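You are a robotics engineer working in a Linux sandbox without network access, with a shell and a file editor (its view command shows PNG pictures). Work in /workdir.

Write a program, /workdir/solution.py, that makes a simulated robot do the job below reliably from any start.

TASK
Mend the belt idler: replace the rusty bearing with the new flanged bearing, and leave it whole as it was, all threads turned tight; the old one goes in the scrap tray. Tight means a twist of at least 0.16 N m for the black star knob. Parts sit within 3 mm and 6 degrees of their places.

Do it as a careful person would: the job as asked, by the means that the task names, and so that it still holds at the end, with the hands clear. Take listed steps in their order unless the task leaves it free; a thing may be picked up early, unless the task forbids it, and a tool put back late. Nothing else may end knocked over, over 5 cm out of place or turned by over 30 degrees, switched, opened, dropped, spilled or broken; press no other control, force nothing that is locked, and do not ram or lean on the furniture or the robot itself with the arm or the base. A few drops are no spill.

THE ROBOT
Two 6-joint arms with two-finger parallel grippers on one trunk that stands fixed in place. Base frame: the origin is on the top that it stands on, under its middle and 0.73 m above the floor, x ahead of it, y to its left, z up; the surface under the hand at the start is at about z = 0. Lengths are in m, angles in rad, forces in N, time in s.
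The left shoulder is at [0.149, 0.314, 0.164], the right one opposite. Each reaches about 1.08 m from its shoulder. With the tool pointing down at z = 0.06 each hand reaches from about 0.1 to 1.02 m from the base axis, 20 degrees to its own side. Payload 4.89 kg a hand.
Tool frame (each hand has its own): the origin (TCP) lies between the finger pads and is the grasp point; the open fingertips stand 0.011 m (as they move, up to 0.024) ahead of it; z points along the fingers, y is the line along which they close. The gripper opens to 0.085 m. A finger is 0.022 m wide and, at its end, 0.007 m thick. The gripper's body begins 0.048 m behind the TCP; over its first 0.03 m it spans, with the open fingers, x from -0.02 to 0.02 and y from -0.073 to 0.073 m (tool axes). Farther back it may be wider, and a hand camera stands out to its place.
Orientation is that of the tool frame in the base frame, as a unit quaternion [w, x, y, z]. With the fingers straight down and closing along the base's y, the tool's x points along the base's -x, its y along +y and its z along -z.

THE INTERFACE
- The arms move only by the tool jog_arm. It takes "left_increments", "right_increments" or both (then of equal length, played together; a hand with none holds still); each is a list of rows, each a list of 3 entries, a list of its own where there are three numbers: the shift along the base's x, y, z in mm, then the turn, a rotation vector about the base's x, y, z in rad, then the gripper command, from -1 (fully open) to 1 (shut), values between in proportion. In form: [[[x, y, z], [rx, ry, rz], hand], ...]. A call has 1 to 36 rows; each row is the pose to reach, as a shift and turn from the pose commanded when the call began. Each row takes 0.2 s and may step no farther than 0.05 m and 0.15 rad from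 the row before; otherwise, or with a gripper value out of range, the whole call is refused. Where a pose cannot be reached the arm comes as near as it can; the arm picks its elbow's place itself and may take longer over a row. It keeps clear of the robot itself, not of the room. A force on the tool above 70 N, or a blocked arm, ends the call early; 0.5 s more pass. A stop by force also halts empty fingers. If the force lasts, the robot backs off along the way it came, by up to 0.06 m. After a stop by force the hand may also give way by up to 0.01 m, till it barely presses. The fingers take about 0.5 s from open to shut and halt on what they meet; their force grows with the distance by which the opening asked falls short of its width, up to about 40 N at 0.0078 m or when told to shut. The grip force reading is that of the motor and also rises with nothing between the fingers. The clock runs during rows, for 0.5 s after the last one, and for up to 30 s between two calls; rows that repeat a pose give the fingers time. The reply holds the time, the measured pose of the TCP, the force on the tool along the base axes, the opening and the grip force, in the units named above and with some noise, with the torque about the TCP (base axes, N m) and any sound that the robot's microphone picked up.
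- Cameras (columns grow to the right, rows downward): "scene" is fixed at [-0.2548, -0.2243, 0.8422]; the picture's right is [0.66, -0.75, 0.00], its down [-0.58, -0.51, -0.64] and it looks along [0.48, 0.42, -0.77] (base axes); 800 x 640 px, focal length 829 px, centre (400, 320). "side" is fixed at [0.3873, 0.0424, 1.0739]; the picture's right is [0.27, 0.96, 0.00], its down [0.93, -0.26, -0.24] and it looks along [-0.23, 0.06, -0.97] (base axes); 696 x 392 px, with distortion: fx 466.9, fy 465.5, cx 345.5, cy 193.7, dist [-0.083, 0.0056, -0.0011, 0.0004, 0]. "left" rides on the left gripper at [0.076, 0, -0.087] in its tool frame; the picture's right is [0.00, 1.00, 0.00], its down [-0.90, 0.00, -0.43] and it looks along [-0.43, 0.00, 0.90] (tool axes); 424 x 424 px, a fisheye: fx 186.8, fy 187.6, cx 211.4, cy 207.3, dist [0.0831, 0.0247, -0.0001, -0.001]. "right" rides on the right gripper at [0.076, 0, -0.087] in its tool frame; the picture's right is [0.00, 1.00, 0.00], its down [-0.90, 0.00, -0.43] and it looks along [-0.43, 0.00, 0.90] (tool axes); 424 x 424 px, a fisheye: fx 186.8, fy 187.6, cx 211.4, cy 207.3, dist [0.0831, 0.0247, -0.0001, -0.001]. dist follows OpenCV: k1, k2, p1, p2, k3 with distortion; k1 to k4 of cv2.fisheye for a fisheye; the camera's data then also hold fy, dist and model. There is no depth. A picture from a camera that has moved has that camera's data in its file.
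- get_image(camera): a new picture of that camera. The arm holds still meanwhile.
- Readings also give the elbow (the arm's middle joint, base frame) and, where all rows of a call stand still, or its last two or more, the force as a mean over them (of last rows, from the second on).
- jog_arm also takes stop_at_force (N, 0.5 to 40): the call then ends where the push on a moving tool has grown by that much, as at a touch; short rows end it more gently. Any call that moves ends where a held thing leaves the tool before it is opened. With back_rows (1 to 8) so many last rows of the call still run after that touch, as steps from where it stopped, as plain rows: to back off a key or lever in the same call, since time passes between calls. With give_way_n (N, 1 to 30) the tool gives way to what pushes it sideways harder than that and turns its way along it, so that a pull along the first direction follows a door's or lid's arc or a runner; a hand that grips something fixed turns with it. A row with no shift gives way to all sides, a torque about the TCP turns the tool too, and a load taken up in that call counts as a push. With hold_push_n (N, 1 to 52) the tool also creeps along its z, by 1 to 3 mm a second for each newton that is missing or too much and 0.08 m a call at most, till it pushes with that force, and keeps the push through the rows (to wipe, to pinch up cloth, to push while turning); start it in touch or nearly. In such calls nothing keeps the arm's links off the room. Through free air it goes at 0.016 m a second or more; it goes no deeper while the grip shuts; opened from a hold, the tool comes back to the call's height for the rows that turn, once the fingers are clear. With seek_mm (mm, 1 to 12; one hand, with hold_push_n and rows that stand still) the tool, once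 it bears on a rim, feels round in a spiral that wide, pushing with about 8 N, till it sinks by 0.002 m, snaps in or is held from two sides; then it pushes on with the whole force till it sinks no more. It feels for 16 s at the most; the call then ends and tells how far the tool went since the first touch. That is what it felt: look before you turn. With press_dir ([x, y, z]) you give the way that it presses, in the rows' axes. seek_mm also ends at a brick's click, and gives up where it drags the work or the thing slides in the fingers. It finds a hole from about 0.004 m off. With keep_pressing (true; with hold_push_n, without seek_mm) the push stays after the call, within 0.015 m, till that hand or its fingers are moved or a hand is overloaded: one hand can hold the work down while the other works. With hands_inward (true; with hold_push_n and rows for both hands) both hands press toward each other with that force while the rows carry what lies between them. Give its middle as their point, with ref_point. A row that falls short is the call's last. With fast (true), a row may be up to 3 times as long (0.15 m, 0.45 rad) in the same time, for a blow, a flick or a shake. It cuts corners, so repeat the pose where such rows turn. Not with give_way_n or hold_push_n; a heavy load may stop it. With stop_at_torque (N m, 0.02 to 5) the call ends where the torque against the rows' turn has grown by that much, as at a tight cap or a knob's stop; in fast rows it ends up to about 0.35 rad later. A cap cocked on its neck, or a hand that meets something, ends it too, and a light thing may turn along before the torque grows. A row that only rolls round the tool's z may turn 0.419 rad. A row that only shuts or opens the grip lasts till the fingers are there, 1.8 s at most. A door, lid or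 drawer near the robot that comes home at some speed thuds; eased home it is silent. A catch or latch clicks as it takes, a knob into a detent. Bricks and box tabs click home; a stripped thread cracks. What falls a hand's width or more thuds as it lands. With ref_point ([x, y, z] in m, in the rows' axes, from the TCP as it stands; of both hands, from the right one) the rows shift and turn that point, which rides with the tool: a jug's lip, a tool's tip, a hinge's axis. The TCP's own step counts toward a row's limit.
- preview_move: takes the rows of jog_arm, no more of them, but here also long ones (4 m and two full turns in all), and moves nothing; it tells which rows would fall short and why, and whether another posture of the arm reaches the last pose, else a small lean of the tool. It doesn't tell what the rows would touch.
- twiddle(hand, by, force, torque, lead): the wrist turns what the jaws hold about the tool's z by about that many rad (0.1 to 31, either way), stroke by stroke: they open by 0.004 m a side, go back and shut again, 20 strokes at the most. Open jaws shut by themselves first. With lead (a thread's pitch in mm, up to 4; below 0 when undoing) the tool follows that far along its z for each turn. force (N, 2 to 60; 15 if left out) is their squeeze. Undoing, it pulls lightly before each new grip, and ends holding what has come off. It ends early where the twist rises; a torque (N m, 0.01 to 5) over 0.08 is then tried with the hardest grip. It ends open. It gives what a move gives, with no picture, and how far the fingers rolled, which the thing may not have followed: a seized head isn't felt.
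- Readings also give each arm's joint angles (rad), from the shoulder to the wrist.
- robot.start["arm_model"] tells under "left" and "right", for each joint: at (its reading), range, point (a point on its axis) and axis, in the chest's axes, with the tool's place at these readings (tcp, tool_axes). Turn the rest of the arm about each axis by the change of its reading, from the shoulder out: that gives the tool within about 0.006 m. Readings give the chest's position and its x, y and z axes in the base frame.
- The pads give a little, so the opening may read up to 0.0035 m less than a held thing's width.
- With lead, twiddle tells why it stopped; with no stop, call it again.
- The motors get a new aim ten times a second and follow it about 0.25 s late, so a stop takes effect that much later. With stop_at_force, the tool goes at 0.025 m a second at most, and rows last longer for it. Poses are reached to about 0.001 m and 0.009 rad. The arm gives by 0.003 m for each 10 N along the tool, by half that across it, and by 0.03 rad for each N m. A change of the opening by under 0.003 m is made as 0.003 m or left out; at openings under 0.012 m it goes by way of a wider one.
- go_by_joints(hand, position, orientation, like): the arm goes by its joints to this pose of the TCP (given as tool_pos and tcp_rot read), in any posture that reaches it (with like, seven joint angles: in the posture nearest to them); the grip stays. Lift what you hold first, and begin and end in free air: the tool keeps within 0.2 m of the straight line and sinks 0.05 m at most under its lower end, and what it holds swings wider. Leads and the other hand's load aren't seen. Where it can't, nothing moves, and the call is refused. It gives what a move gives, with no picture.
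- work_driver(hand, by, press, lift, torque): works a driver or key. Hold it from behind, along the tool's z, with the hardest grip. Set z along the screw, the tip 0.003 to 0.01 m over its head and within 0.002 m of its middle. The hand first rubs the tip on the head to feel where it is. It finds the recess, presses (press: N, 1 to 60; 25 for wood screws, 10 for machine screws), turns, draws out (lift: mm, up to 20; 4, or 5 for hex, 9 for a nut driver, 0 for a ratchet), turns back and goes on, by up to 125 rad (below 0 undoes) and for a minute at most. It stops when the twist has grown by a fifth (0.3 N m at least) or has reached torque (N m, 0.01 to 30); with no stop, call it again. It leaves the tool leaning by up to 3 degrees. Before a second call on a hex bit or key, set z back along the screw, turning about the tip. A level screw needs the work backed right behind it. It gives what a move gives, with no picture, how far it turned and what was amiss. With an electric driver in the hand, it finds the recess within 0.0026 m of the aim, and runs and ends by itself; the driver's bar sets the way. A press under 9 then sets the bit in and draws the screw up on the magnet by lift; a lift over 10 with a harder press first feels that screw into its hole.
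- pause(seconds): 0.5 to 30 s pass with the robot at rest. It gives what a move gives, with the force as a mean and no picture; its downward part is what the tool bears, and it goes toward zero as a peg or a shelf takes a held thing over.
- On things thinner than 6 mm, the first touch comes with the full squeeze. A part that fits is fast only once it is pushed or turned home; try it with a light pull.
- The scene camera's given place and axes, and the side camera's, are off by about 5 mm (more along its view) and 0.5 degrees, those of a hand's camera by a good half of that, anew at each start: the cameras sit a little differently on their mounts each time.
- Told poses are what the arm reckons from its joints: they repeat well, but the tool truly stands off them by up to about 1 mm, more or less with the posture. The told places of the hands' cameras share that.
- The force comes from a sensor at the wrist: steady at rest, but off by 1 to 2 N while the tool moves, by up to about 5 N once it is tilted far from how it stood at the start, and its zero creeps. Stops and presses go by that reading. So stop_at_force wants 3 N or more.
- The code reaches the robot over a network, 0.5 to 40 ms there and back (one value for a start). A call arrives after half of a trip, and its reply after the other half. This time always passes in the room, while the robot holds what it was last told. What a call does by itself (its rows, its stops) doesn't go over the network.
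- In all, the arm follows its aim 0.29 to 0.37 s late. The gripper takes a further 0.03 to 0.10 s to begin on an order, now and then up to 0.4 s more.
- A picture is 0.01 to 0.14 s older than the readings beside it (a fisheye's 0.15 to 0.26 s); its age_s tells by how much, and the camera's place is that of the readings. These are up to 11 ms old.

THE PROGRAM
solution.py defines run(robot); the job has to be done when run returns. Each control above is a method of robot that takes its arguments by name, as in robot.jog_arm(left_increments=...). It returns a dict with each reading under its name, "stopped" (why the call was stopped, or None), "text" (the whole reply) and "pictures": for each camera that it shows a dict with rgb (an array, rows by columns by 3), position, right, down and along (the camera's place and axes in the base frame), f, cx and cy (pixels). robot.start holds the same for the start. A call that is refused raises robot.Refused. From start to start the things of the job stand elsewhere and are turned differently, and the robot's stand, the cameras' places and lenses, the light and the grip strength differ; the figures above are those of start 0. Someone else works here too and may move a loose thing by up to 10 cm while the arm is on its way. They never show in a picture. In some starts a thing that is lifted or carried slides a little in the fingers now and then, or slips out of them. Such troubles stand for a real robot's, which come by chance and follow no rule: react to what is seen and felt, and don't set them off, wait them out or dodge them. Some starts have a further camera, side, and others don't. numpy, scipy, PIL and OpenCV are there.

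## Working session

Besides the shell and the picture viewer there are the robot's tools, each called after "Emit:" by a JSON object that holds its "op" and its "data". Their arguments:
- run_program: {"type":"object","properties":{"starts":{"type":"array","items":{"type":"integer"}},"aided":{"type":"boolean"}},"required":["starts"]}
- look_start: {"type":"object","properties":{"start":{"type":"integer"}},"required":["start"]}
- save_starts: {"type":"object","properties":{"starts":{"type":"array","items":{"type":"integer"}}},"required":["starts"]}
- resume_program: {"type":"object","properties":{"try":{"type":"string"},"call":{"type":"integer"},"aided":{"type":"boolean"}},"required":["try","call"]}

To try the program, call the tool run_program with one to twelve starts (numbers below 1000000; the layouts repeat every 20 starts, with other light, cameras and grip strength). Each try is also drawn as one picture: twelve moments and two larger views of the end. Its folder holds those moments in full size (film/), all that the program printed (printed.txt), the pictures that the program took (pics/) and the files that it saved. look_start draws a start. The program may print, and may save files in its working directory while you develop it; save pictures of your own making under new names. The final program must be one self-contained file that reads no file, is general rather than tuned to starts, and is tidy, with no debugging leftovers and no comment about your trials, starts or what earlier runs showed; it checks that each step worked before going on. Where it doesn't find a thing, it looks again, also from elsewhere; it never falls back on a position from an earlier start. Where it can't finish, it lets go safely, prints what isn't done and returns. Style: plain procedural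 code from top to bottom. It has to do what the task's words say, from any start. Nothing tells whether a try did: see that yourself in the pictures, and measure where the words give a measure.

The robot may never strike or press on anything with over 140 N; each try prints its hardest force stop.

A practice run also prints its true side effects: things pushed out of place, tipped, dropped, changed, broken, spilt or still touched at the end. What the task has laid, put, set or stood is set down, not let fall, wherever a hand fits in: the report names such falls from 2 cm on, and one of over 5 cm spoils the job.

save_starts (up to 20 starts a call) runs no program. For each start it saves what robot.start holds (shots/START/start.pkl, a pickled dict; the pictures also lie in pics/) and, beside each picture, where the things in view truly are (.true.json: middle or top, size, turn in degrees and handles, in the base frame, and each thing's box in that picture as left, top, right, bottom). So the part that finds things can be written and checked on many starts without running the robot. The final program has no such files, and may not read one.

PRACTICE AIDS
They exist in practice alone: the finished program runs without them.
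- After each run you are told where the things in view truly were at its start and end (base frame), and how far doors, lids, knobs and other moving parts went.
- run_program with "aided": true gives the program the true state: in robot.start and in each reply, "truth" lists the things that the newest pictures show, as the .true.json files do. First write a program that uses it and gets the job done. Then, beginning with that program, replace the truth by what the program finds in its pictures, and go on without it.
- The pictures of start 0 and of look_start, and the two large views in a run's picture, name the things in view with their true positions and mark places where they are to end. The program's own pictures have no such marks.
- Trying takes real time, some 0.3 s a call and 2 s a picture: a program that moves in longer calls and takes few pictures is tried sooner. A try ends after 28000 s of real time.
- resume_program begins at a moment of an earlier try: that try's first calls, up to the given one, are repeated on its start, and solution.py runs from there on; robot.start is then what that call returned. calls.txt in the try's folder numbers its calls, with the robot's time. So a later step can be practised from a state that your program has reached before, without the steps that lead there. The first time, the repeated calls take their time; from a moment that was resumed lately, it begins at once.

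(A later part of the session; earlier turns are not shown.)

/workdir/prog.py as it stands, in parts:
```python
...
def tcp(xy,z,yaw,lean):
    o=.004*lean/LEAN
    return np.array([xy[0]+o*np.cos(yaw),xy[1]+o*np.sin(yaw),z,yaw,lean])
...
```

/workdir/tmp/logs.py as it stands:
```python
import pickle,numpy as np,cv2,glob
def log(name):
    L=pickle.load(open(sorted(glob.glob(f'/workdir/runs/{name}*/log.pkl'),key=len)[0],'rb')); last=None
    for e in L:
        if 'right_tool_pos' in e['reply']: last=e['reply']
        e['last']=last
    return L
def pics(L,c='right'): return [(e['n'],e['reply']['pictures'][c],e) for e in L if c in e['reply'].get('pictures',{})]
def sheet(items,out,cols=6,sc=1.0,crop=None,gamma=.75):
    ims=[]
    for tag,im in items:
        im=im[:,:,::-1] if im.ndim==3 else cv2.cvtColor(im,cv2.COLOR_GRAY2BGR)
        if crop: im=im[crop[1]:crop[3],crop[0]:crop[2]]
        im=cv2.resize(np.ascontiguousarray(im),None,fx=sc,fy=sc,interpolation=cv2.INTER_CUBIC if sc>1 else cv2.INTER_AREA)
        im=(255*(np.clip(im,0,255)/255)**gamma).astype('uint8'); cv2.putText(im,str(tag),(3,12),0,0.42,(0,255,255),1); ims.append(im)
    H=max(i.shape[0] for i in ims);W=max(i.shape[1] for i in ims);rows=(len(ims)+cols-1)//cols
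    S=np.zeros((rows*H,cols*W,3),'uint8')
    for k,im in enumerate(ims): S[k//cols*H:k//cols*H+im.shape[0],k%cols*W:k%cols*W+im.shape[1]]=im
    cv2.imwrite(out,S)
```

View /workdir/tmp/a.png

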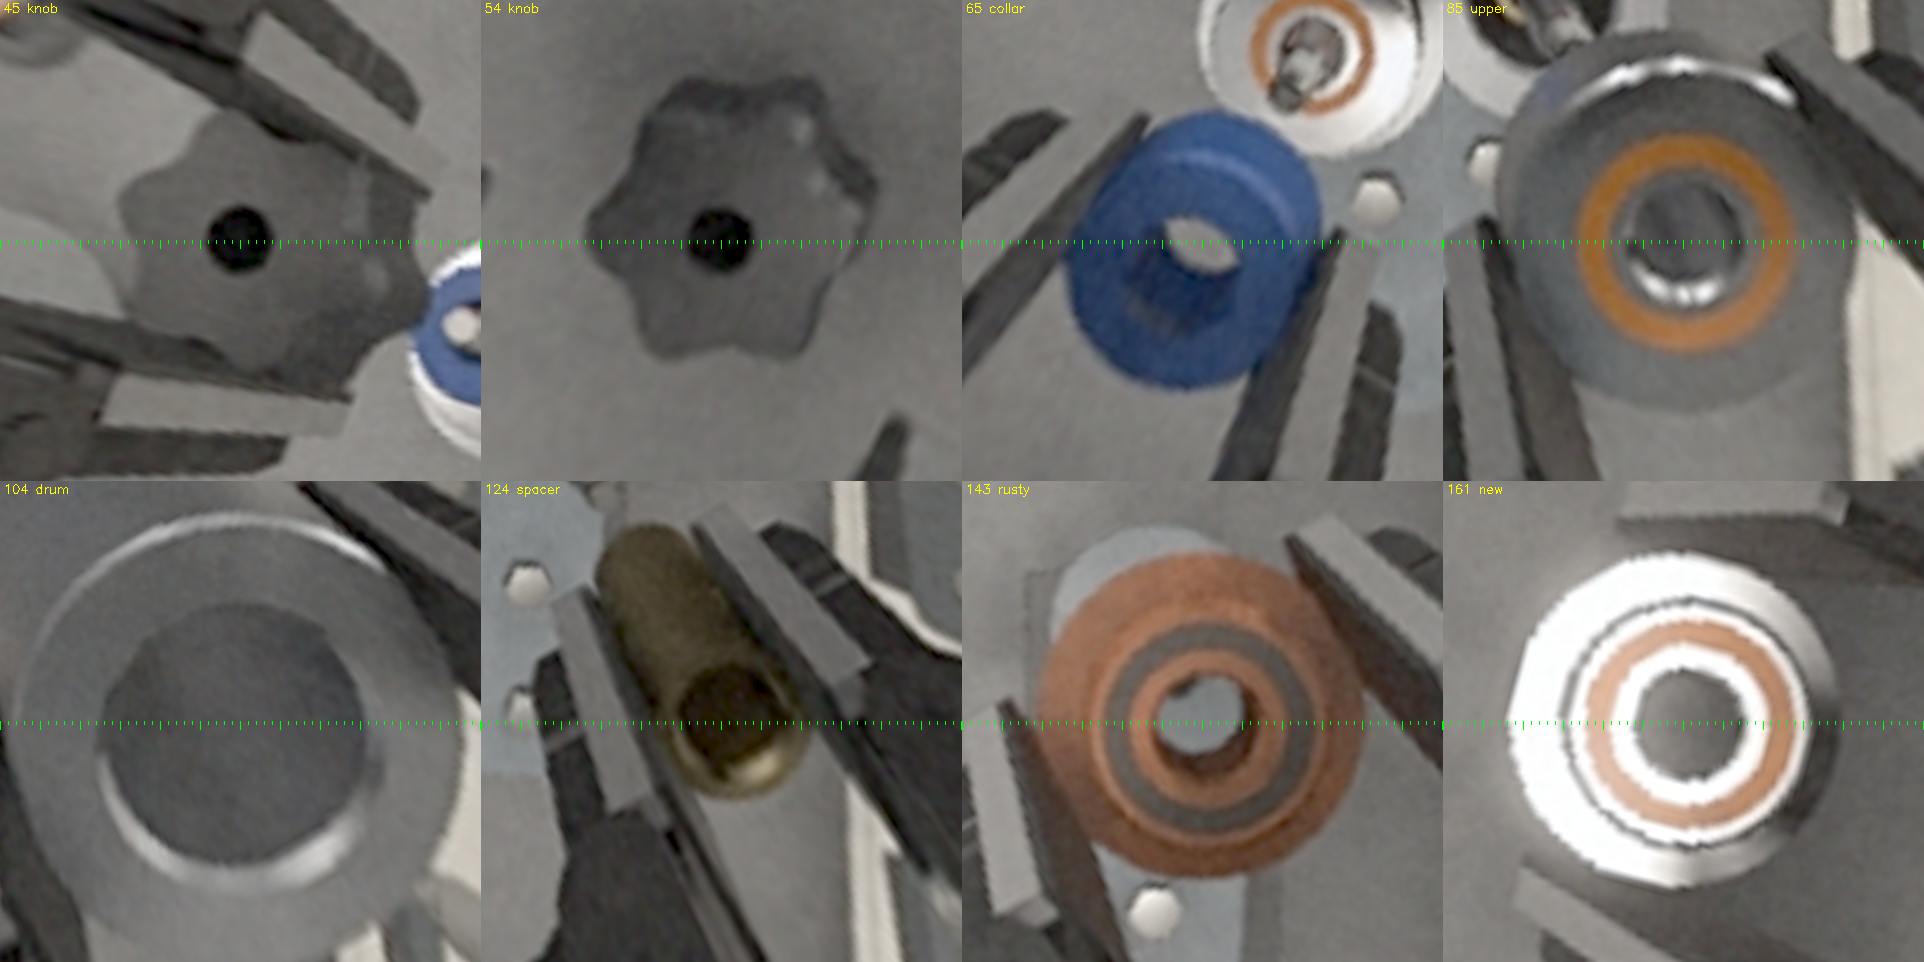

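```bash
cd /workdir; cp prog.py tmp/prog_aided0.py; mkdir -p parts; cat > parts/a_head.py <<'E'
"""Mend the belt idler: strip the axle, scrap the rusty bearing, build it up again with the new one.

The right arm does the work and sees with its own camera; the left arm stands aside.
A hand pose is (x, y, z, yaw, lean): the fingers point down, turned by yaw about the vertical and
leant so that the camera comes over them. Lengths are in m, angles in rad.
"""
from types import SimpleNamespace

import cv2
import numpy as np
from scipy.optimize import least_squares
from scipy.spatial import cKDTree
from scipy.spatial.transform import Rotation

PI = np.pi
UP = np.array([0.0, 0.0, 1.0])
AXLE_TIP = 0.130        # height of the axle's threaded end
PITCH = 1.25            # mm, of the knob's thread
TIGHT = 0.35            # N m, well over the 0.16 asked for
LEAN = 0.52             # lets the palm pass the axle on the way to the lowest seat
TRAVEL = 0.19           # hand height at which a carried part clears the idler
TRAY = (0.150, 0.120, 0.030)
TRAY_FLOOR = 0.004


def make_part(name, solids, rings, tint, seat, hold, lean=0.0, lobes=0.0):
    """A turned part. solids: (radius, foot, top) of its cylinders; rings: radii of the edges on
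    its face; tint: colour and radius of a band on that face; seat: height of its foot on the axle;
    hold: height of the TCP over its foot when gripped; lobes: depth of a six-lobed rim."""
    radius = max(solid[0] for solid in solids)
    return SimpleNamespace(name=name, solids=solids, rings=rings, tint=tint, seat=seat, hold=hold,
                           lean=lean, lobes=lobes, width=2 * radius, span=2 * (radius + lobes),
                           height=solids[-1][2])


HUB_UP = [(0.021, 0.0, 0.010), (0.0158, 0.010, 0.020)]
HUB_DOWN = [(0.0158, 0.0, 0.010), (0.021, 0.010, 0.020)]
SEAL = [0.0068, 0.0096, 0.0133]
KNOB = make_part("star knob", [(0.009, 0.0, 0.013), (0.015, 0.013, 0.023)], [0.004],
                 ("black", 0.002), 0.1205, 0.029, lobes=0.0017)
COLLAR = make_part("thrust collar", [(0.0144, 0.0, 0.012)], [0.0066], ("blue", 0.0105), 0.108, 0.026)
UPPER = make_part("upper bearing", HUB_DOWN, SEAL, ("warm", 0.0115), 0.088, 0.0335)
DRUM = make_part("drum", [(0.028, 0.0, 0.050)], [0.0168], ("grey", 0.023), 0.048, 0.044)
SPACER = make_part("spacer", [(0.009, 0.0, 0.030)], [0.0065], ("warm", 0.008), 0.058, 0.032)
RUSTY = make_part("rusty bearing", HUB_UP, SEAL, ("warm", 0.017), 0.038, 0.0255, lean=LEAN)
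NEW = make_part("new bearing", HUB_UP, SEAL, ("warm", 0.0115), 0.038, 0.0262, lean=LEAN)
HOLE = make_part("knob's hole", [(0.004, 0.0229, 0.023)], [], ("black", 0.002), 0.1205, 0.029)
IDLER = make_part("idler", [(0.028, 0.048, 0.098), (0.021, 0.098, 0.108), (0.0144, 0.108, 0.120),
                            (0.0155, 0.134, 0.1435)], [0.004], ("black", 0.002), 0.0, 0.0)


class GiveUp(Exception):
    """The job cannot be carried further."""


E
cat > parts/b_see.py <<'E'
# ---------------------------------------------------------------- pictures

def project(view, points):
    """Pixels of base-frame points in a fisheye view."""
    x, y, z = np.moveaxis(((points - view.eye) @ view.axes.T).astype(np.float32), -1, 0)
    off_axis = np.hypot(x, y) + 1e-9
    angle = np.arctan2(off_axis, z)
    square = angle * angle
    k1, k2, k3, k4 = view.dist
    scale = angle * (1 + square * (k1 + square * (k2 + square * (k3 + square * k4)))) / off_axis
    return np.stack([view.cx + view.fx * x * scale, view.cy + view.fy * y * scale], -1)


def sample(layer, pixels):
    """Values of a picture layer at the given pixels; zero outside it."""
    pixels = pixels.astype(np.float32)
    return cv2.remap(layer, pixels[..., 0], pixels[..., 1], cv2.INTER_LINEAR)


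def mounted(view, mount):
    """The view with the camera shifted and turned on its mount, in its own axes."""
    moved = SimpleNamespace(**vars(view))
    moved.eye = view.eye + mount[:3] @ view.axes
    moved.axes = Rotation.from_rotvec(mount[3:]).as_matrix().T @ view.axes
    return moved


def make_view(picture, white):
    """A picture made ready for matching: colour layers and a double-angle edge field."""
    rgb = cv2.GaussianBlur(picture["rgb"].astype(np.float32) / white, (0, 0), 0.6)
    fine = cv2.resize(rgb, None, fx=2, fy=2, interpolation=cv2.INTER_CUBIC)
    slope = cv2.Sobel(fine, cv2.CV_32F, 1, 0) + 1j * cv2.Sobel(fine, cv2.CV_32F, 0, 1)
    edge = (slope ** 2).sum(axis=2)
    strength = np.sqrt(np.abs(edge))
    edge /= strength * (strength + 4 * np.median(strength)) + 1e-6
    red, green, blue = cv2.split(rgb)
    warm = (red - blue) / (red + blue + 20)
    tints = {"warm": np.clip(warm / 0.2, 0, 1) * (green - blue > 0.18 * (red - blue)),
             "red": (warm > 0.2) & (green - blue < 0.18 * (red - blue)),
             "blue": np.clip(-warm / 0.3, 0, 1),
             "grey": np.clip(1.5 - np.abs(warm) / 0.1, 0, 1),
             "black": np.clip(2.5 - 2.5 * green / (cv2.blur(green, (15, 15)) + 2), 0, 1)}
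    return SimpleNamespace(
        eye=np.array(picture["position"]),
        axes=np.array([picture["right"], picture["down"], picture["along"]]),
        fx=picture["f"], fy=picture["fy"], cx=picture["cx"], cy=picture["cy"],
        dist=[float(k) for k in picture["dist"]], light=rgb.mean(axis=2),
        edges=np.dstack([edge.real, edge.imag]).astype(np.float32),
        tints={name: layer.astype(np.float32) for name, layer in tints.items()})


def white_of(picture):
    """The camera's colour cast, taken from the grey table that fills most of the picture."""
    rows, columns = picture["rgb"].shape[:2]
    rgb = picture["rgb"][rows // 8:rows // 2, columns // 4:3 * columns // 4].reshape(-1, 3) + 1.0
    return np.median(rgb / rgb.mean(axis=1, keepdims=True), axis=0).astype(np.float32)


# ---------------------------------------------------------------- matching a part to a picture

def outline(part, foot, eye, turn=0.0):
    """Points on the edges of a standing part that can be seen from the eye, and their tangents."""
    points, tangents = [], []
    circles = [(radius, part.height) for radius in part.rings]
    circles += [(radius, z) for radius, low, high in part.solids for z in (low, high)]
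    for radius, z in circles:
        angle = np.linspace(0, 2 * PI, int(16 + 1000 * radius), endpoint=False)
        angle = np.stack([angle, angle + 0.01])
        reach = radius + part.lobes * (2 * radius == part.width) * np.cos(6 * (angle - turn))
        rim = np.stack([reach * np.cos(angle), reach * np.sin(angle), np.full_like(angle, z)], -1)
        points.append(rim[0])
        tangents.append(rim[1] - rim[0])
    sight = eye - foot - UP * part.height
    sight /= np.linalg.norm(sight)
    across = np.cross(UP, sight) / (np.hypot(*sight[:2]) + 1e-9)
    for radius, low, high in part.solids:
        for z in np.linspace(low, high, int((high - low) * np.hypot(*sight[:2]) / 0.003) + 2)[1:-1]:
            points.append([z * UP + radius * across, z * UP - radius * across])
            tangents.append([UP, UP])
    points, tangents = np.vstack(points), np.vstack(tangents)
    rays = points[:, None] + np.arange(0.001, 0.09, 0.002)[:, None] * sight
    hidden = np.zeros(len(points), bool)
    for radius, low, high in part.solids:
        inside = np.hypot(rays[..., 0], rays[..., 1]) < radius - 0.0003
        hidden |= (inside & (rays[..., 2] > low) & (rays[..., 2] < high)).any(axis=1)
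    tangents /= np.linalg.norm(tangents, axis=1, keepdims=True)
    return points[~hidden], tangents[~hidden]


def match(view, part, feet, turn=0.0):
    """How well the picture shows the part at each of some neighbouring places, from 0 to 1."""
    middle = feet.mean(axis=0)
    points, tangents = outline(part, middle, view.eye, turn)
    run = project(view, middle + points + 0.001 * tangents) - project(view, middle + points)
    slant = 2 * np.arctan2(run[:, 1], run[:, 0])
    edges = sample(view.edges, 2 * project(view, feet[:, None] + points) + 0.5)
    along = -(edges[..., 0] * np.cos(slant) + edges[..., 1] * np.sin(slant)).mean(axis=1)
    colour, radius = part.tint
    angle = np.arange(12) * PI / 6
    band = np.stack([radius * np.cos(angle), radius * np.sin(angle), np.full(12, part.height)], -1)
    tinted = sample(view.tints[colour], project(view, feet[:, None] + band)).mean(axis=1)
    return along * (0.3 + 0.7 * np.minimum(tinted / 0.7, 1))


def square(half, step):
    """A level grid of shifts round the origin."""
    side = np.arange(-half, half + step / 2, step)
    x, y = np.meshgrid(side, side)
    return np.stack([x.ravel(), y.ravel(), np.zeros(x.size)], -1)


def fit(view, part, foot, half):
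    """The best place for the part within half of the foot given: its foot, turn and score."""
    foot = np.array(foot, float)
    turns = np.arange(6) * PI / 18 if part.lobes else [0.0]
    for shifts, spread in ((square(half, 0.0008), PI / 36), (square(0.001, 0.000125), 0.0)):
        scores = np.array([match(view, part, foot + shifts, turn) for turn in turns])
        best_turn, best_shift = np.unravel_index(scores.argmax(), scores.shape)
        foot, turn = foot + shifts[best_shift], turns[best_turn]
        turns = turn + np.linspace(-spread, spread, 5 if part.lobes else 1)
    return SimpleNamespace(foot=foot, turn=turn, score=float(scores.max()))


def height_on_axle(view, part, axle):
    """Height of the foot of a part that is threaded on the axle, and the score for it."""
    heights = part.seat + np.arange(-0.004, 0.024, 0.00025)
    feet = np.column_stack([np.tile(axle, (len(heights), 1)), heights])
    turns = np.arange(12) * PI / 36 if part.lobes else [0.0]
    scores = np.max([match(view, part, feet, turn) for turn in turns], axis=0)
    return heights[scores.argmax()], float(scores.max())


def solve_mount(views, holes):
    """The camera's true seat on its mount and the axle's place, from the knob's hole as seen
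    from several sides; also the worst misfit in pixels."""
    pixels = [project(view, hole) for view, hole in zip(views, holes)]

    def misfit(guess):
        hole = np.array([guess[6], guess[7], holes[0][2]])
        errors = [project(mounted(view, guess[:6]), hole) - pixel for view, pixel in zip(views, pixels)]
        return np.concatenate([np.ravel(errors) / 0.3, guess[:3] / 0.003, guess[3:6] / 0.005])

    start = np.concatenate([np.full(6, 1e-3), np.mean(holes, axis=0)[:2]])
    best = least_squares(misfit, start, loss="soft_l1", f_scale=2.0, x_scale=0.001, jac="3-point")
    return best.x[:6], best.x[6:], 0.3 * np.abs(best.fun[:-6]).max()


E
python3 - <<'E'
s=open('/workdir/parts/b_see.py').read()
s=s.replace("""    x, y, z = np.moveaxis(((points - view.eye) @ view.axes.T).astype(np.float32), -1, 0)""","""    x, y, z = np.moveaxis((points - view.eye) @ view.axes.T, -1, 0)""")
open('/workdir/parts/b_see.py','w').write(s)
E
cat > tmp/t1.py <<'E'
import sys,time;sys.path.insert(0,'/workdir/tmp')
from logs import *
exec(open('/workdir/parts/a_head.py').read()+open('/workdir/parts/b_see.py').read())
TN={'black star knob':KNOB,'thrust collar':COLLAR,'idler drum':DRUM,'brass spacer':SPACER,'rusty bearing':RUSTY}
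for nm,ax in [('009_start16',(.235,.015)),('009_start4',(.135,.115))]:
    P=pics(log(nm)); white=white_of(P[1][1]); print(nm,white)
    V=[make_view(p,white) for n,p,e in P[3:9]]
    F=[fit(v,HOLE,[*ax,KNOB.seat],.008) for v in V]
    print([(np.round((f.foot[:2]-ax)*1000,1).tolist(),round(f.score,2)) for f in F])
    m,a,w=solve_mount(V,[f.foot+UP*.023 for f in F]); print(np.round(m*1000,2),np.round((a-ax)*1000,2),w)
    for n,p,e in P[9:]:
        v=mounted(make_view(p,white),m); tcp=np.array(e['last']['right_tool_pos']); out=[]
        for t in e['reply']['truth']:
            if 'centre' not in t: continue
            part=TN.get(t['name']) or ((UPPER if t['tilt']>90 else NEW) if t['name']=='flanged bearing' else None)
            if part is None: continue
            c=np.array(t['centre']); foot=c-UP*part.height/2
            if np.hypot(*(c-tcp)[:2])>.01 or tcp[2]-c[2]>.11: continue
            if any(o is not t and 'centre' in o and np.hypot(*(np.array(o['centre'])-c)[:2])<.005 and 0<o['centre'][2]-c[2]<.06 for o in e['reply']['truth']): continue
            t0=time.time(); f=fit(v,part,foot,.012)
            print(n,part.name,'dz',round((tcp[2]-foot[2])*1000),'err',np.round((f.foot-foot)[:2]*1000,1),'score',round(f.score,2),'turn',(round(np.degrees(f.turn)),t['yaw']%60) if part.lobes else '',np.round(height_on_axle(v,part,a),4) if abs(foot[2]-part.seat)<.002 else '')
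E
python3 tmp/t1.py
```

```text
009_start16 [1.03125    1.0069205  0.96330273]
[([-0.8, -0.8], 0.76), ([1.8, 0.0], 0.83), ([0.3, 2.0], 0.79), ([-2.5, 1.2], 0.76), ([-2.0, 0.8], 0.75), ([0.1, 2.8], 0.7)]
[ 0.65 -1.54  2.47 -1.02 -1.12 -0.68] [-0.36  0.57] 0.24746914291611688
37 star knob dz 69 err [-1.   0.3] score 0.49 turn (30, 30.0) [0.12   0.4768]
40 star knob dz 30 err [-1.   0.3] score 0.35 turn (30, 30.0) [0.12   0.3229]
45 star knob dz 31 err [-0.   0.4] score 0.41 turn (25, 21.0) 
49 star knob dz 30 err [-0.1 -1.6] score 0.35 turn (0, 0.0) 
54 star knob dz 69 err [-0.5  0.3] score 0.43 turn (0, 59.0) 
60 thrust collar dz 66 err [-0.3  0.9] score 0.61 turn  [0.1082 0.6043]
63 thrust collar dz 26 err [ 0.3 -0.2] score 0.47 turn  [0.1062 0.4645]
65 upper bearing dz 102 err [-0.5  0.3] score 0.62 turn  [0.0878 0.6131]
65 thrust collar dz 26 err [-0.4  0.1] score 0.46 turn  
69 thrust collar dz 26 err [-1.  -0.2] score 0.44 turn  
74 thrust collar dz 66 err [-0.3 -0.4] score 0.69 turn  
80 upper bearing dz 73 err [-0.3  0.4] score 0.43 turn  [0.088  0.4307]
83 upper bearing dz 32 err [-1.  -0.7] score 0.38 turn  [0.0875 0.3435]
85 upper bearing dz 33 err [-0.9  0. ] score 0.49 turn  
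88 upper bearing dz 32 err [-0.8  0.3] score 0.49 turn  
009_start4 [1.0519481  1.         0.94630873]
[([0.9, -1.9], 0.79), ([2.3, 1.1], 0.84), ([-0.3, 2.1], 0.75), ([-1.7, -0.5], 0.77), ([-2.0, -0.4], 0.78), ([-0.4, 2.1], 0.67)]
[-0.95 -1.61 -0.93  1.37  1.74  1.07] [0.28 0.22] 0.1817408082564498
39 star knob dz 69 err [0.1 0.3] score 0.46 turn (30, 30.0) [0.1205 0.448 ]
42 star knob dz 30 err [ 0.2 -0.1] score 0.32 turn (30, 30.0) [0.12   0.3124]
47 star knob dz 30 err [1.5 0.9] score 0.46 turn (42, 40.0) 
51 star knob dz 30 err [1.5 0.6] score 0.44 turn (10, 15.0) 
56 star knob dz 68 err [ 0.5 -0.5] score 0.49 turn (18, 16.0) 
62 thrust collar dz 66 err [1.  0.6] score 0.62 turn  [0.1065 0.61  ]
65 thrust collar dz 27 err [1.5 0.1] score 0.49 turn  [0.1062 0.469 ]
67 upper bearing dz 102 err [1. 0.] score 0.64 turn  [0.088  0.6186]
67 thrust collar dz 26 err [ 1.2 -0.4] score 0.54 turn  
71 thrust collar dz 26 err [ 2.2 -0.4] score 0.55 turn  
76 thrust collar dz 66 err [ 1.  -0.1] score 0.7 turn  
82 upper bearing dz 72 err [0.8 0. ] score 0.65 turn  [0.0878 0.6382]
85 upper bearing dz 33 err [0.7 0.4] score 0.48 turn  [0.0875 0.4591]
87 upper bearing dz 32 err [0.8 0.6] score 0.66 turn  
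91 upper bearing dz 33 err [1.6 0.1] score 0.76 turn  
96 upper bearing dz 73 err [ 0.6 -0.4] score 0.82 turn  
102 spacer dz 102 err [ 1.4 -0.9] score 0.16 turn  [0.0573 0.1488]
102 drum dz 112 err [1.  0.1] score 0.66 turn  [0.0468 0.6666]
105 spacer dz 36 err [1.4 0.3] score 0.22 turn  [0.057  0.2044]
105 drum dz 46 err [1.7 0. ] score 0.4 turn  [0.0455 0.3752]
107 drum dz 46 err [2.5 0.8] score 0.46 turn  
112 drum dz 46 err [0.1 0. ] score 0.49 turn  
117 drum dz 86 err [1.1 0. ] score 0.63 turn  
123 spacer dz 102 err [ 1.3 -0.5] score 0.29 turn  [0.056  0.2733]
126 spacer dz 32 err [5.7 2.3] score 0.17 turn  [0.0568 0.0803]
128 spacer dz 33 err [0.4 0. ] score 0.42 turn  
132 spacer dz 32 err [ 0.7 -0.8] score 0.32 turn  
137 spacer dz 72 err [1. 0.] score 0.56 turn  
148 rusty bearing dz 25 err [ 0.7 -0.1] score 0.34 turn  [0.036 0.309]
150 rusty bearing dz 25 err [0.4 0.1] score 0.48 turn  
154 rusty bearing dz 25 err [ 0.9 -0.1] score 0.51 turn  
```

```bash
cd /workdir; ls; ls parts tmp runs; cat parts/a_head.py; cat parts/b_see.py
```

```text
__pycache__
dev_solution.py
devlib.py
parts
pics
prog.py
runs
shots
solution.py
start0
tmp
wrap.py
parts:
a_head.py
b_see.py

runs:
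002_start5
003_start5
004_start5
005_start5
006_start5
007_start5
008_start3
009_start16
009_start4

tmp:
a.png
b.png
cam.py
logs.py
m1.py
m2.py
prog_aided0.py
sc0.png
sc1.png
sc2.png
sc3.png
sc4.png
sheet.py
t1.py
v0.py
"""Mend the belt idler: strip the axle, scrap the rusty bearing, build it up again with the new one.

The right arm does the work and sees with its own camera; the left arm stands aside.
A hand pose is (x, y, z, yaw, lean): the fingers point down, turned by yaw about the vertical and
leant so that the camera comes over them. Lengths are in m, angles in rad.
"""
from types import SimpleNamespace

import cv2
import numpy as np
from scipy.optimize import least_squares
from scipy.spatial import cKDTree
from scipy.spatial.transform import Rotation

PI = np.pi
UP = np.array([0.0, 0.0, 1.0])
AXLE_TIP = 0.130        # height of the axle's threaded end
PITCH = 1.25            # mm, of the knob's thread
TIGHT = 0.35            # N m, well over the 0.16 asked for
LEAN = 0.52             # lets the palm pass the axle on the way to the lowest seat
TRAVEL = 0.19           # hand height at which a carried part clears the idler
TRAY = (0.150, 0.120, 0.030)
TRAY_FLOOR = 0.004


def make_part(name, solids, rings, tint, seat, hold, lean=0.0, lobes=0.0):
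    """A turned part. solids: (radius, foot, top) of its cylinders; rings: radii of the edges on
    its face; tint: colour and radius of a band on that face; seat: height of its foot on the axle;
    hold: height of the TCP over its foot when gripped; lobes: depth of a six-lobed rim."""
    radius = max(solid[0] for solid in solids)
    return SimpleNamespace(name=name, solids=solids, rings=rings, tint=tint, seat=seat, hold=hold,
                           lean=lean, lobes=lobes, width=2 * radius, span=2 * (radius + lobes),
                           height=solids[-1][2])


HUB_UP = [(0.021, 0.0, 0.010), (0.0158, 0.010, 0.020)]
HUB_DOWN = [(0.0158, 0.0, 0.010), (0.021, 0.010, 0.020)]
SEAL = [0.0068, 0.0096, 0.0133]
KNOB = make_part("star knob", [(0.009, 0.0, 0.013), (0.015, 0.013, 0.023)], [0.004],
                 ("black", 0.002), 0.1205, 0.029, lobes=0.0017)
COLLAR = make_part("thrust collar", [(0.0144, 0.0, 0.012)], [0.0066], ("blue", 0.0105), 0.108, 0.026)
UPPER = make_part("upper bearing", HUB_DOWN, SEAL, ("warm", 0.0115), 0.088, 0.0335)
DRUM = make_part("drum", [(0.028, 0.0, 0.050)], [0.0168], ("grey", 0.023), 0.048, 0.044)
SPACER = make_part("spacer", [(0.009, 0.0, 0.030)], [0.0065], ("warm", 0.008), 0.058, 0.032)
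RUSTY = make_part("rusty bearing", HUB_UP, SEAL, ("warm", 0.017), 0.038, 0.0255, lean=LEAN)
NEW = make_part("new bearing", HUB_UP, SEAL, ("warm", 0.0115), 0.038, 0.0262, lean=LEAN)
HOLE = make_part("knob's hole", [(0.004, 0.0229, 0.023)], [], ("black", 0.002), 0.1205, 0.029)
IDLER = make_part("idler", [(0.028, 0.048, 0.098), (0.021, 0.098, 0.108), (0.0144, 0.108, 0.120),
                            (0.0155, 0.134, 0.1435)], [0.004], ("black", 0.002), 0.0, 0.0)


class GiveUp(Exception):
    """The job cannot be carried further."""


# ---------------------------------------------------------------- pictures

def project(view, points):
    """Pixels of base-frame points in a fisheye view."""
    x, y, z = np.moveaxis((points - view.eye) @ view.axes.T, -1, 0)
    off_axis = np.hypot(x, y) + 1e-9
    angle = np.arctan2(off_axis, z)
    square = angle * angle
    k1, k2, k3, k4 = view.dist
    scale = angle * (1 + square * (k1 + square * (k2 + square * (k3 + square * k4)))) / off_axis
    return np.stack([view.cx + view.fx * x * scale, view.cy + view.fy * y * scale], -1)


def sample(layer, pixels):
    """Values of a picture layer at the given pixels; zero outside it."""
    pixels = pixels.astype(np.float32)
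    return cv2.remap(layer, pixels[..., 0], pixels[..., 1], cv2.INTER_LINEAR)


def mounted(view, mount):
    """The view with the camera shifted and turned on its mount, in its own axes."""
    moved = SimpleNamespace(**vars(view))
    moved.eye = view.eye + mount[:3] @ view.axes
    moved.axes = Rotation.from_rotvec(mount[3:]).as_matrix().T @ view.axes
    return moved


def make_view(picture, white):
    """A picture made ready for matching: colour layers and a double-angle edge field."""
    rgb = cv2.GaussianBlur(picture["rgb"].astype(np.float32) / white, (0, 0), 0.6)
    fine = cv2.resize(rgb, None, fx=2, fy=2, interpolation=cv2.INTER_CUBIC)
    slope = cv2.Sobel(fine, cv2.CV_32F, 1, 0) + 1j * cv2.Sobel(fine, cv2.CV_32F, 0, 1)
    edge = (slope ** 2).sum(axis=2)
    strength = np.sqrt(np.abs(edge))
    edge /= strength * (strength + 4 * np.median(strength)) + 1e-6
    red, green, blue = cv2.split(rgb)
    warm = (red - blue) / (red + blue + 20)
    tints = {"warm": np.clip(warm / 0.2, 0, 1) * (green - blue > 0.18 * (red - blue)),
             "red": (warm > 0.2) & (green - blue < 0.18 * (red - blue)),
             "blue": np.clip(-warm / 0.3, 0, 1),
             "grey": np.clip(1.5 - np.abs(warm) / 0.1, 0, 1),
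             "black": np.clip(2.5 - 2.5 * green / (cv2.blur(green, (15, 15)) + 2), 0, 1)}
    return SimpleNamespace(
        eye=np.array(picture["position"]),
        axes=np.array([picture["right"], picture["down"], picture["along"]]),
        fx=picture["f"], fy=picture["fy"], cx=picture["cx"], cy=picture["cy"],
        dist=[float(k) for k in picture["dist"]], light=rgb.mean(axis=2),
        edges=np.dstack([edge.real, edge.imag]).astype(np.float32),
        tints={name: layer.astype(np.float32) for name, layer in tints.items()})


def white_of(picture):
    """The camera's colour cast, taken from the grey table that fills most of the picture."""
    rows, columns = picture["rgb"].shape[:2]
    rgb = picture["rgb"][rows // 8:rows // 2, columns // 4:3 * columns // 4].reshape(-1, 3) + 1.0
    return np.median(rgb / rgb.mean(axis=1, keepdims=True), axis=0).astype(np.float32)


# ---------------------------------------------------------------- matching a part to a picture

def outline(part, foot, eye, turn=0.0):
    """Points on the edges of a standing part that can be seen from the eye, and their tangents."""
    points, tangents = [], []
    circles = [(radius, part.height) for radius in part.rings]
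    circles += [(radius, z) for radius, low, high in part.solids for z in (low, high)]
    for radius, z in circles:
        angle = np.linspace(0, 2 * PI, int(16 + 1000 * radius), endpoint=False)
        angle = np.stack([angle, angle + 0.01])
        reach = radius + part.lobes * (2 * radius == part.width) * np.cos(6 * (angle - turn))
        rim = np.stack([reach * np.cos(angle), reach * np.sin(angle), np.full_like(angle, z)], -1)
        points.append(rim[0])
        tangents.append(rim[1] - rim[0])
    sight = eye - foot - UP * part.height
    sight /= np.linalg.norm(sight)
    across = np.cross(UP, sight) / (np.hypot(*sight[:2]) + 1e-9)
    for radius, low, high in part.solids:
        for z in np.linspace(low, high, int((high - low) * np.hypot(*sight[:2]) / 0.003) + 2)[1:-1]:
            points.append([z * UP + radius * across, z * UP - radius * across])
            tangents.append([UP, UP])
    points, tangents = np.vstack(points), np.vstack(tangents)
    rays = points[:, None] + np.arange(0.001, 0.09, 0.002)[:, None] * sight
    hidden = np.zeros(len(points), bool)
    for radius, low, high in part.solids:
        inside = np.hypot(rays[..., 0], rays[..., 1]) < radius - 0.0003
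        hidden |= (inside & (rays[..., 2] > low) & (rays[..., 2] < high)).any(axis=1)
    tangents /= np.linalg.norm(tangents, axis=1, keepdims=True)
    return points[~hidden], tangents[~hidden]


def match(view, part, feet, turn=0.0):
    """How well the picture shows the part at each of some neighbouring places, from 0 to 1."""
    middle = feet.mean(axis=0)
    points, tangents = outline(part, middle, view.eye, turn)
    run = project(view, middle + points + 0.001 * tangents) - project(view, middle + points)
    slant = 2 * np.arctan2(run[:, 1], run[:, 0])
    edges = sample(view.edges, 2 * project(view, feet[:, None] + points) + 0.5)
    along = -(edges[..., 0] * np.cos(slant) + edges[..., 1] * np.sin(slant)).mean(axis=1)
    colour, radius = part.tint
    angle = np.arange(12) * PI / 6
    band = np.stack([radius * np.cos(angle), radius * np.sin(angle), np.full(12, part.height)], -1)
    tinted = sample(view.tints[colour], project(view, feet[:, None] + band)).mean(axis=1)
    return along * (0.3 + 0.7 * np.minimum(tinted / 0.7, 1))


def square(half, step):
    """A level grid of shifts round the origin."""
    side = np.arange(-half, half + step / 2, step)
    x, y = np.meshgrid(side, side)
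    return np.stack([x.ravel(), y.ravel(), np.zeros(x.size)], -1)


def fit(view, part, foot, half):
    """The best place for the part within half of the foot given: its foot, turn and score."""
    foot = np.array(foot, float)
    turns = np.arange(6) * PI / 18 if part.lobes else [0.0]
    for shifts, spread in ((square(half, 0.0008), PI / 36), (square(0.001, 0.000125), 0.0)):
        scores = np.array([match(view, part, foot + shifts, turn) for turn in turns])
        best_turn, best_shift = np.unravel_index(scores.argmax(), scores.shape)
        foot, turn = foot + shifts[best_shift], turns[best_turn]
        turns = turn + np.linspace(-spread, spread, 5 if part.lobes else 1)
    return SimpleNamespace(foot=foot, turn=turn, score=float(scores.max()))


def height_on_axle(view, part, axle):
    """Height of the foot of a part that is threaded on the axle, and the score for it."""
    heights = part.seat + np.arange(-0.004, 0.024, 0.00025)
    feet = np.column_stack([np.tile(axle, (len(heights), 1)), heights])
    turns = np.arange(12) * PI / 36 if part.lobes else [0.0]
    scores = np.max([match(view, part, feet, turn) for turn in turns], axis=0)
    return heights[scores.argmax()], float(scores.max())


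def solve_mount(views, holes):
    """The camera's true seat on its mount and the axle's place, from the knob's hole as seen
    from several sides; also the worst misfit in pixels."""
    pixels = [project(view, hole) for view, hole in zip(views, holes)]

    def misfit(guess):
        hole = np.array([guess[6], guess[7], holes[0][2]])
        errors = [project(mounted(view, guess[:6]), hole) - pixel for view, pixel in zip(views, pixels)]
        return np.concatenate([np.ravel(errors) / 0.3, guess[:3] / 0.003, guess[3:6] / 0.005])

    start = np.concatenate([np.full(6, 1e-3), np.mean(holes, axis=0)[:2]])
    best = least_squares(misfit, start, loss="soft_l1", f_scale=2.0, x_scale=0.001, jac="3-point")
    return best.x[:6], best.x[6:], 0.3 * np.abs(best.fun[:-6]).max()
```

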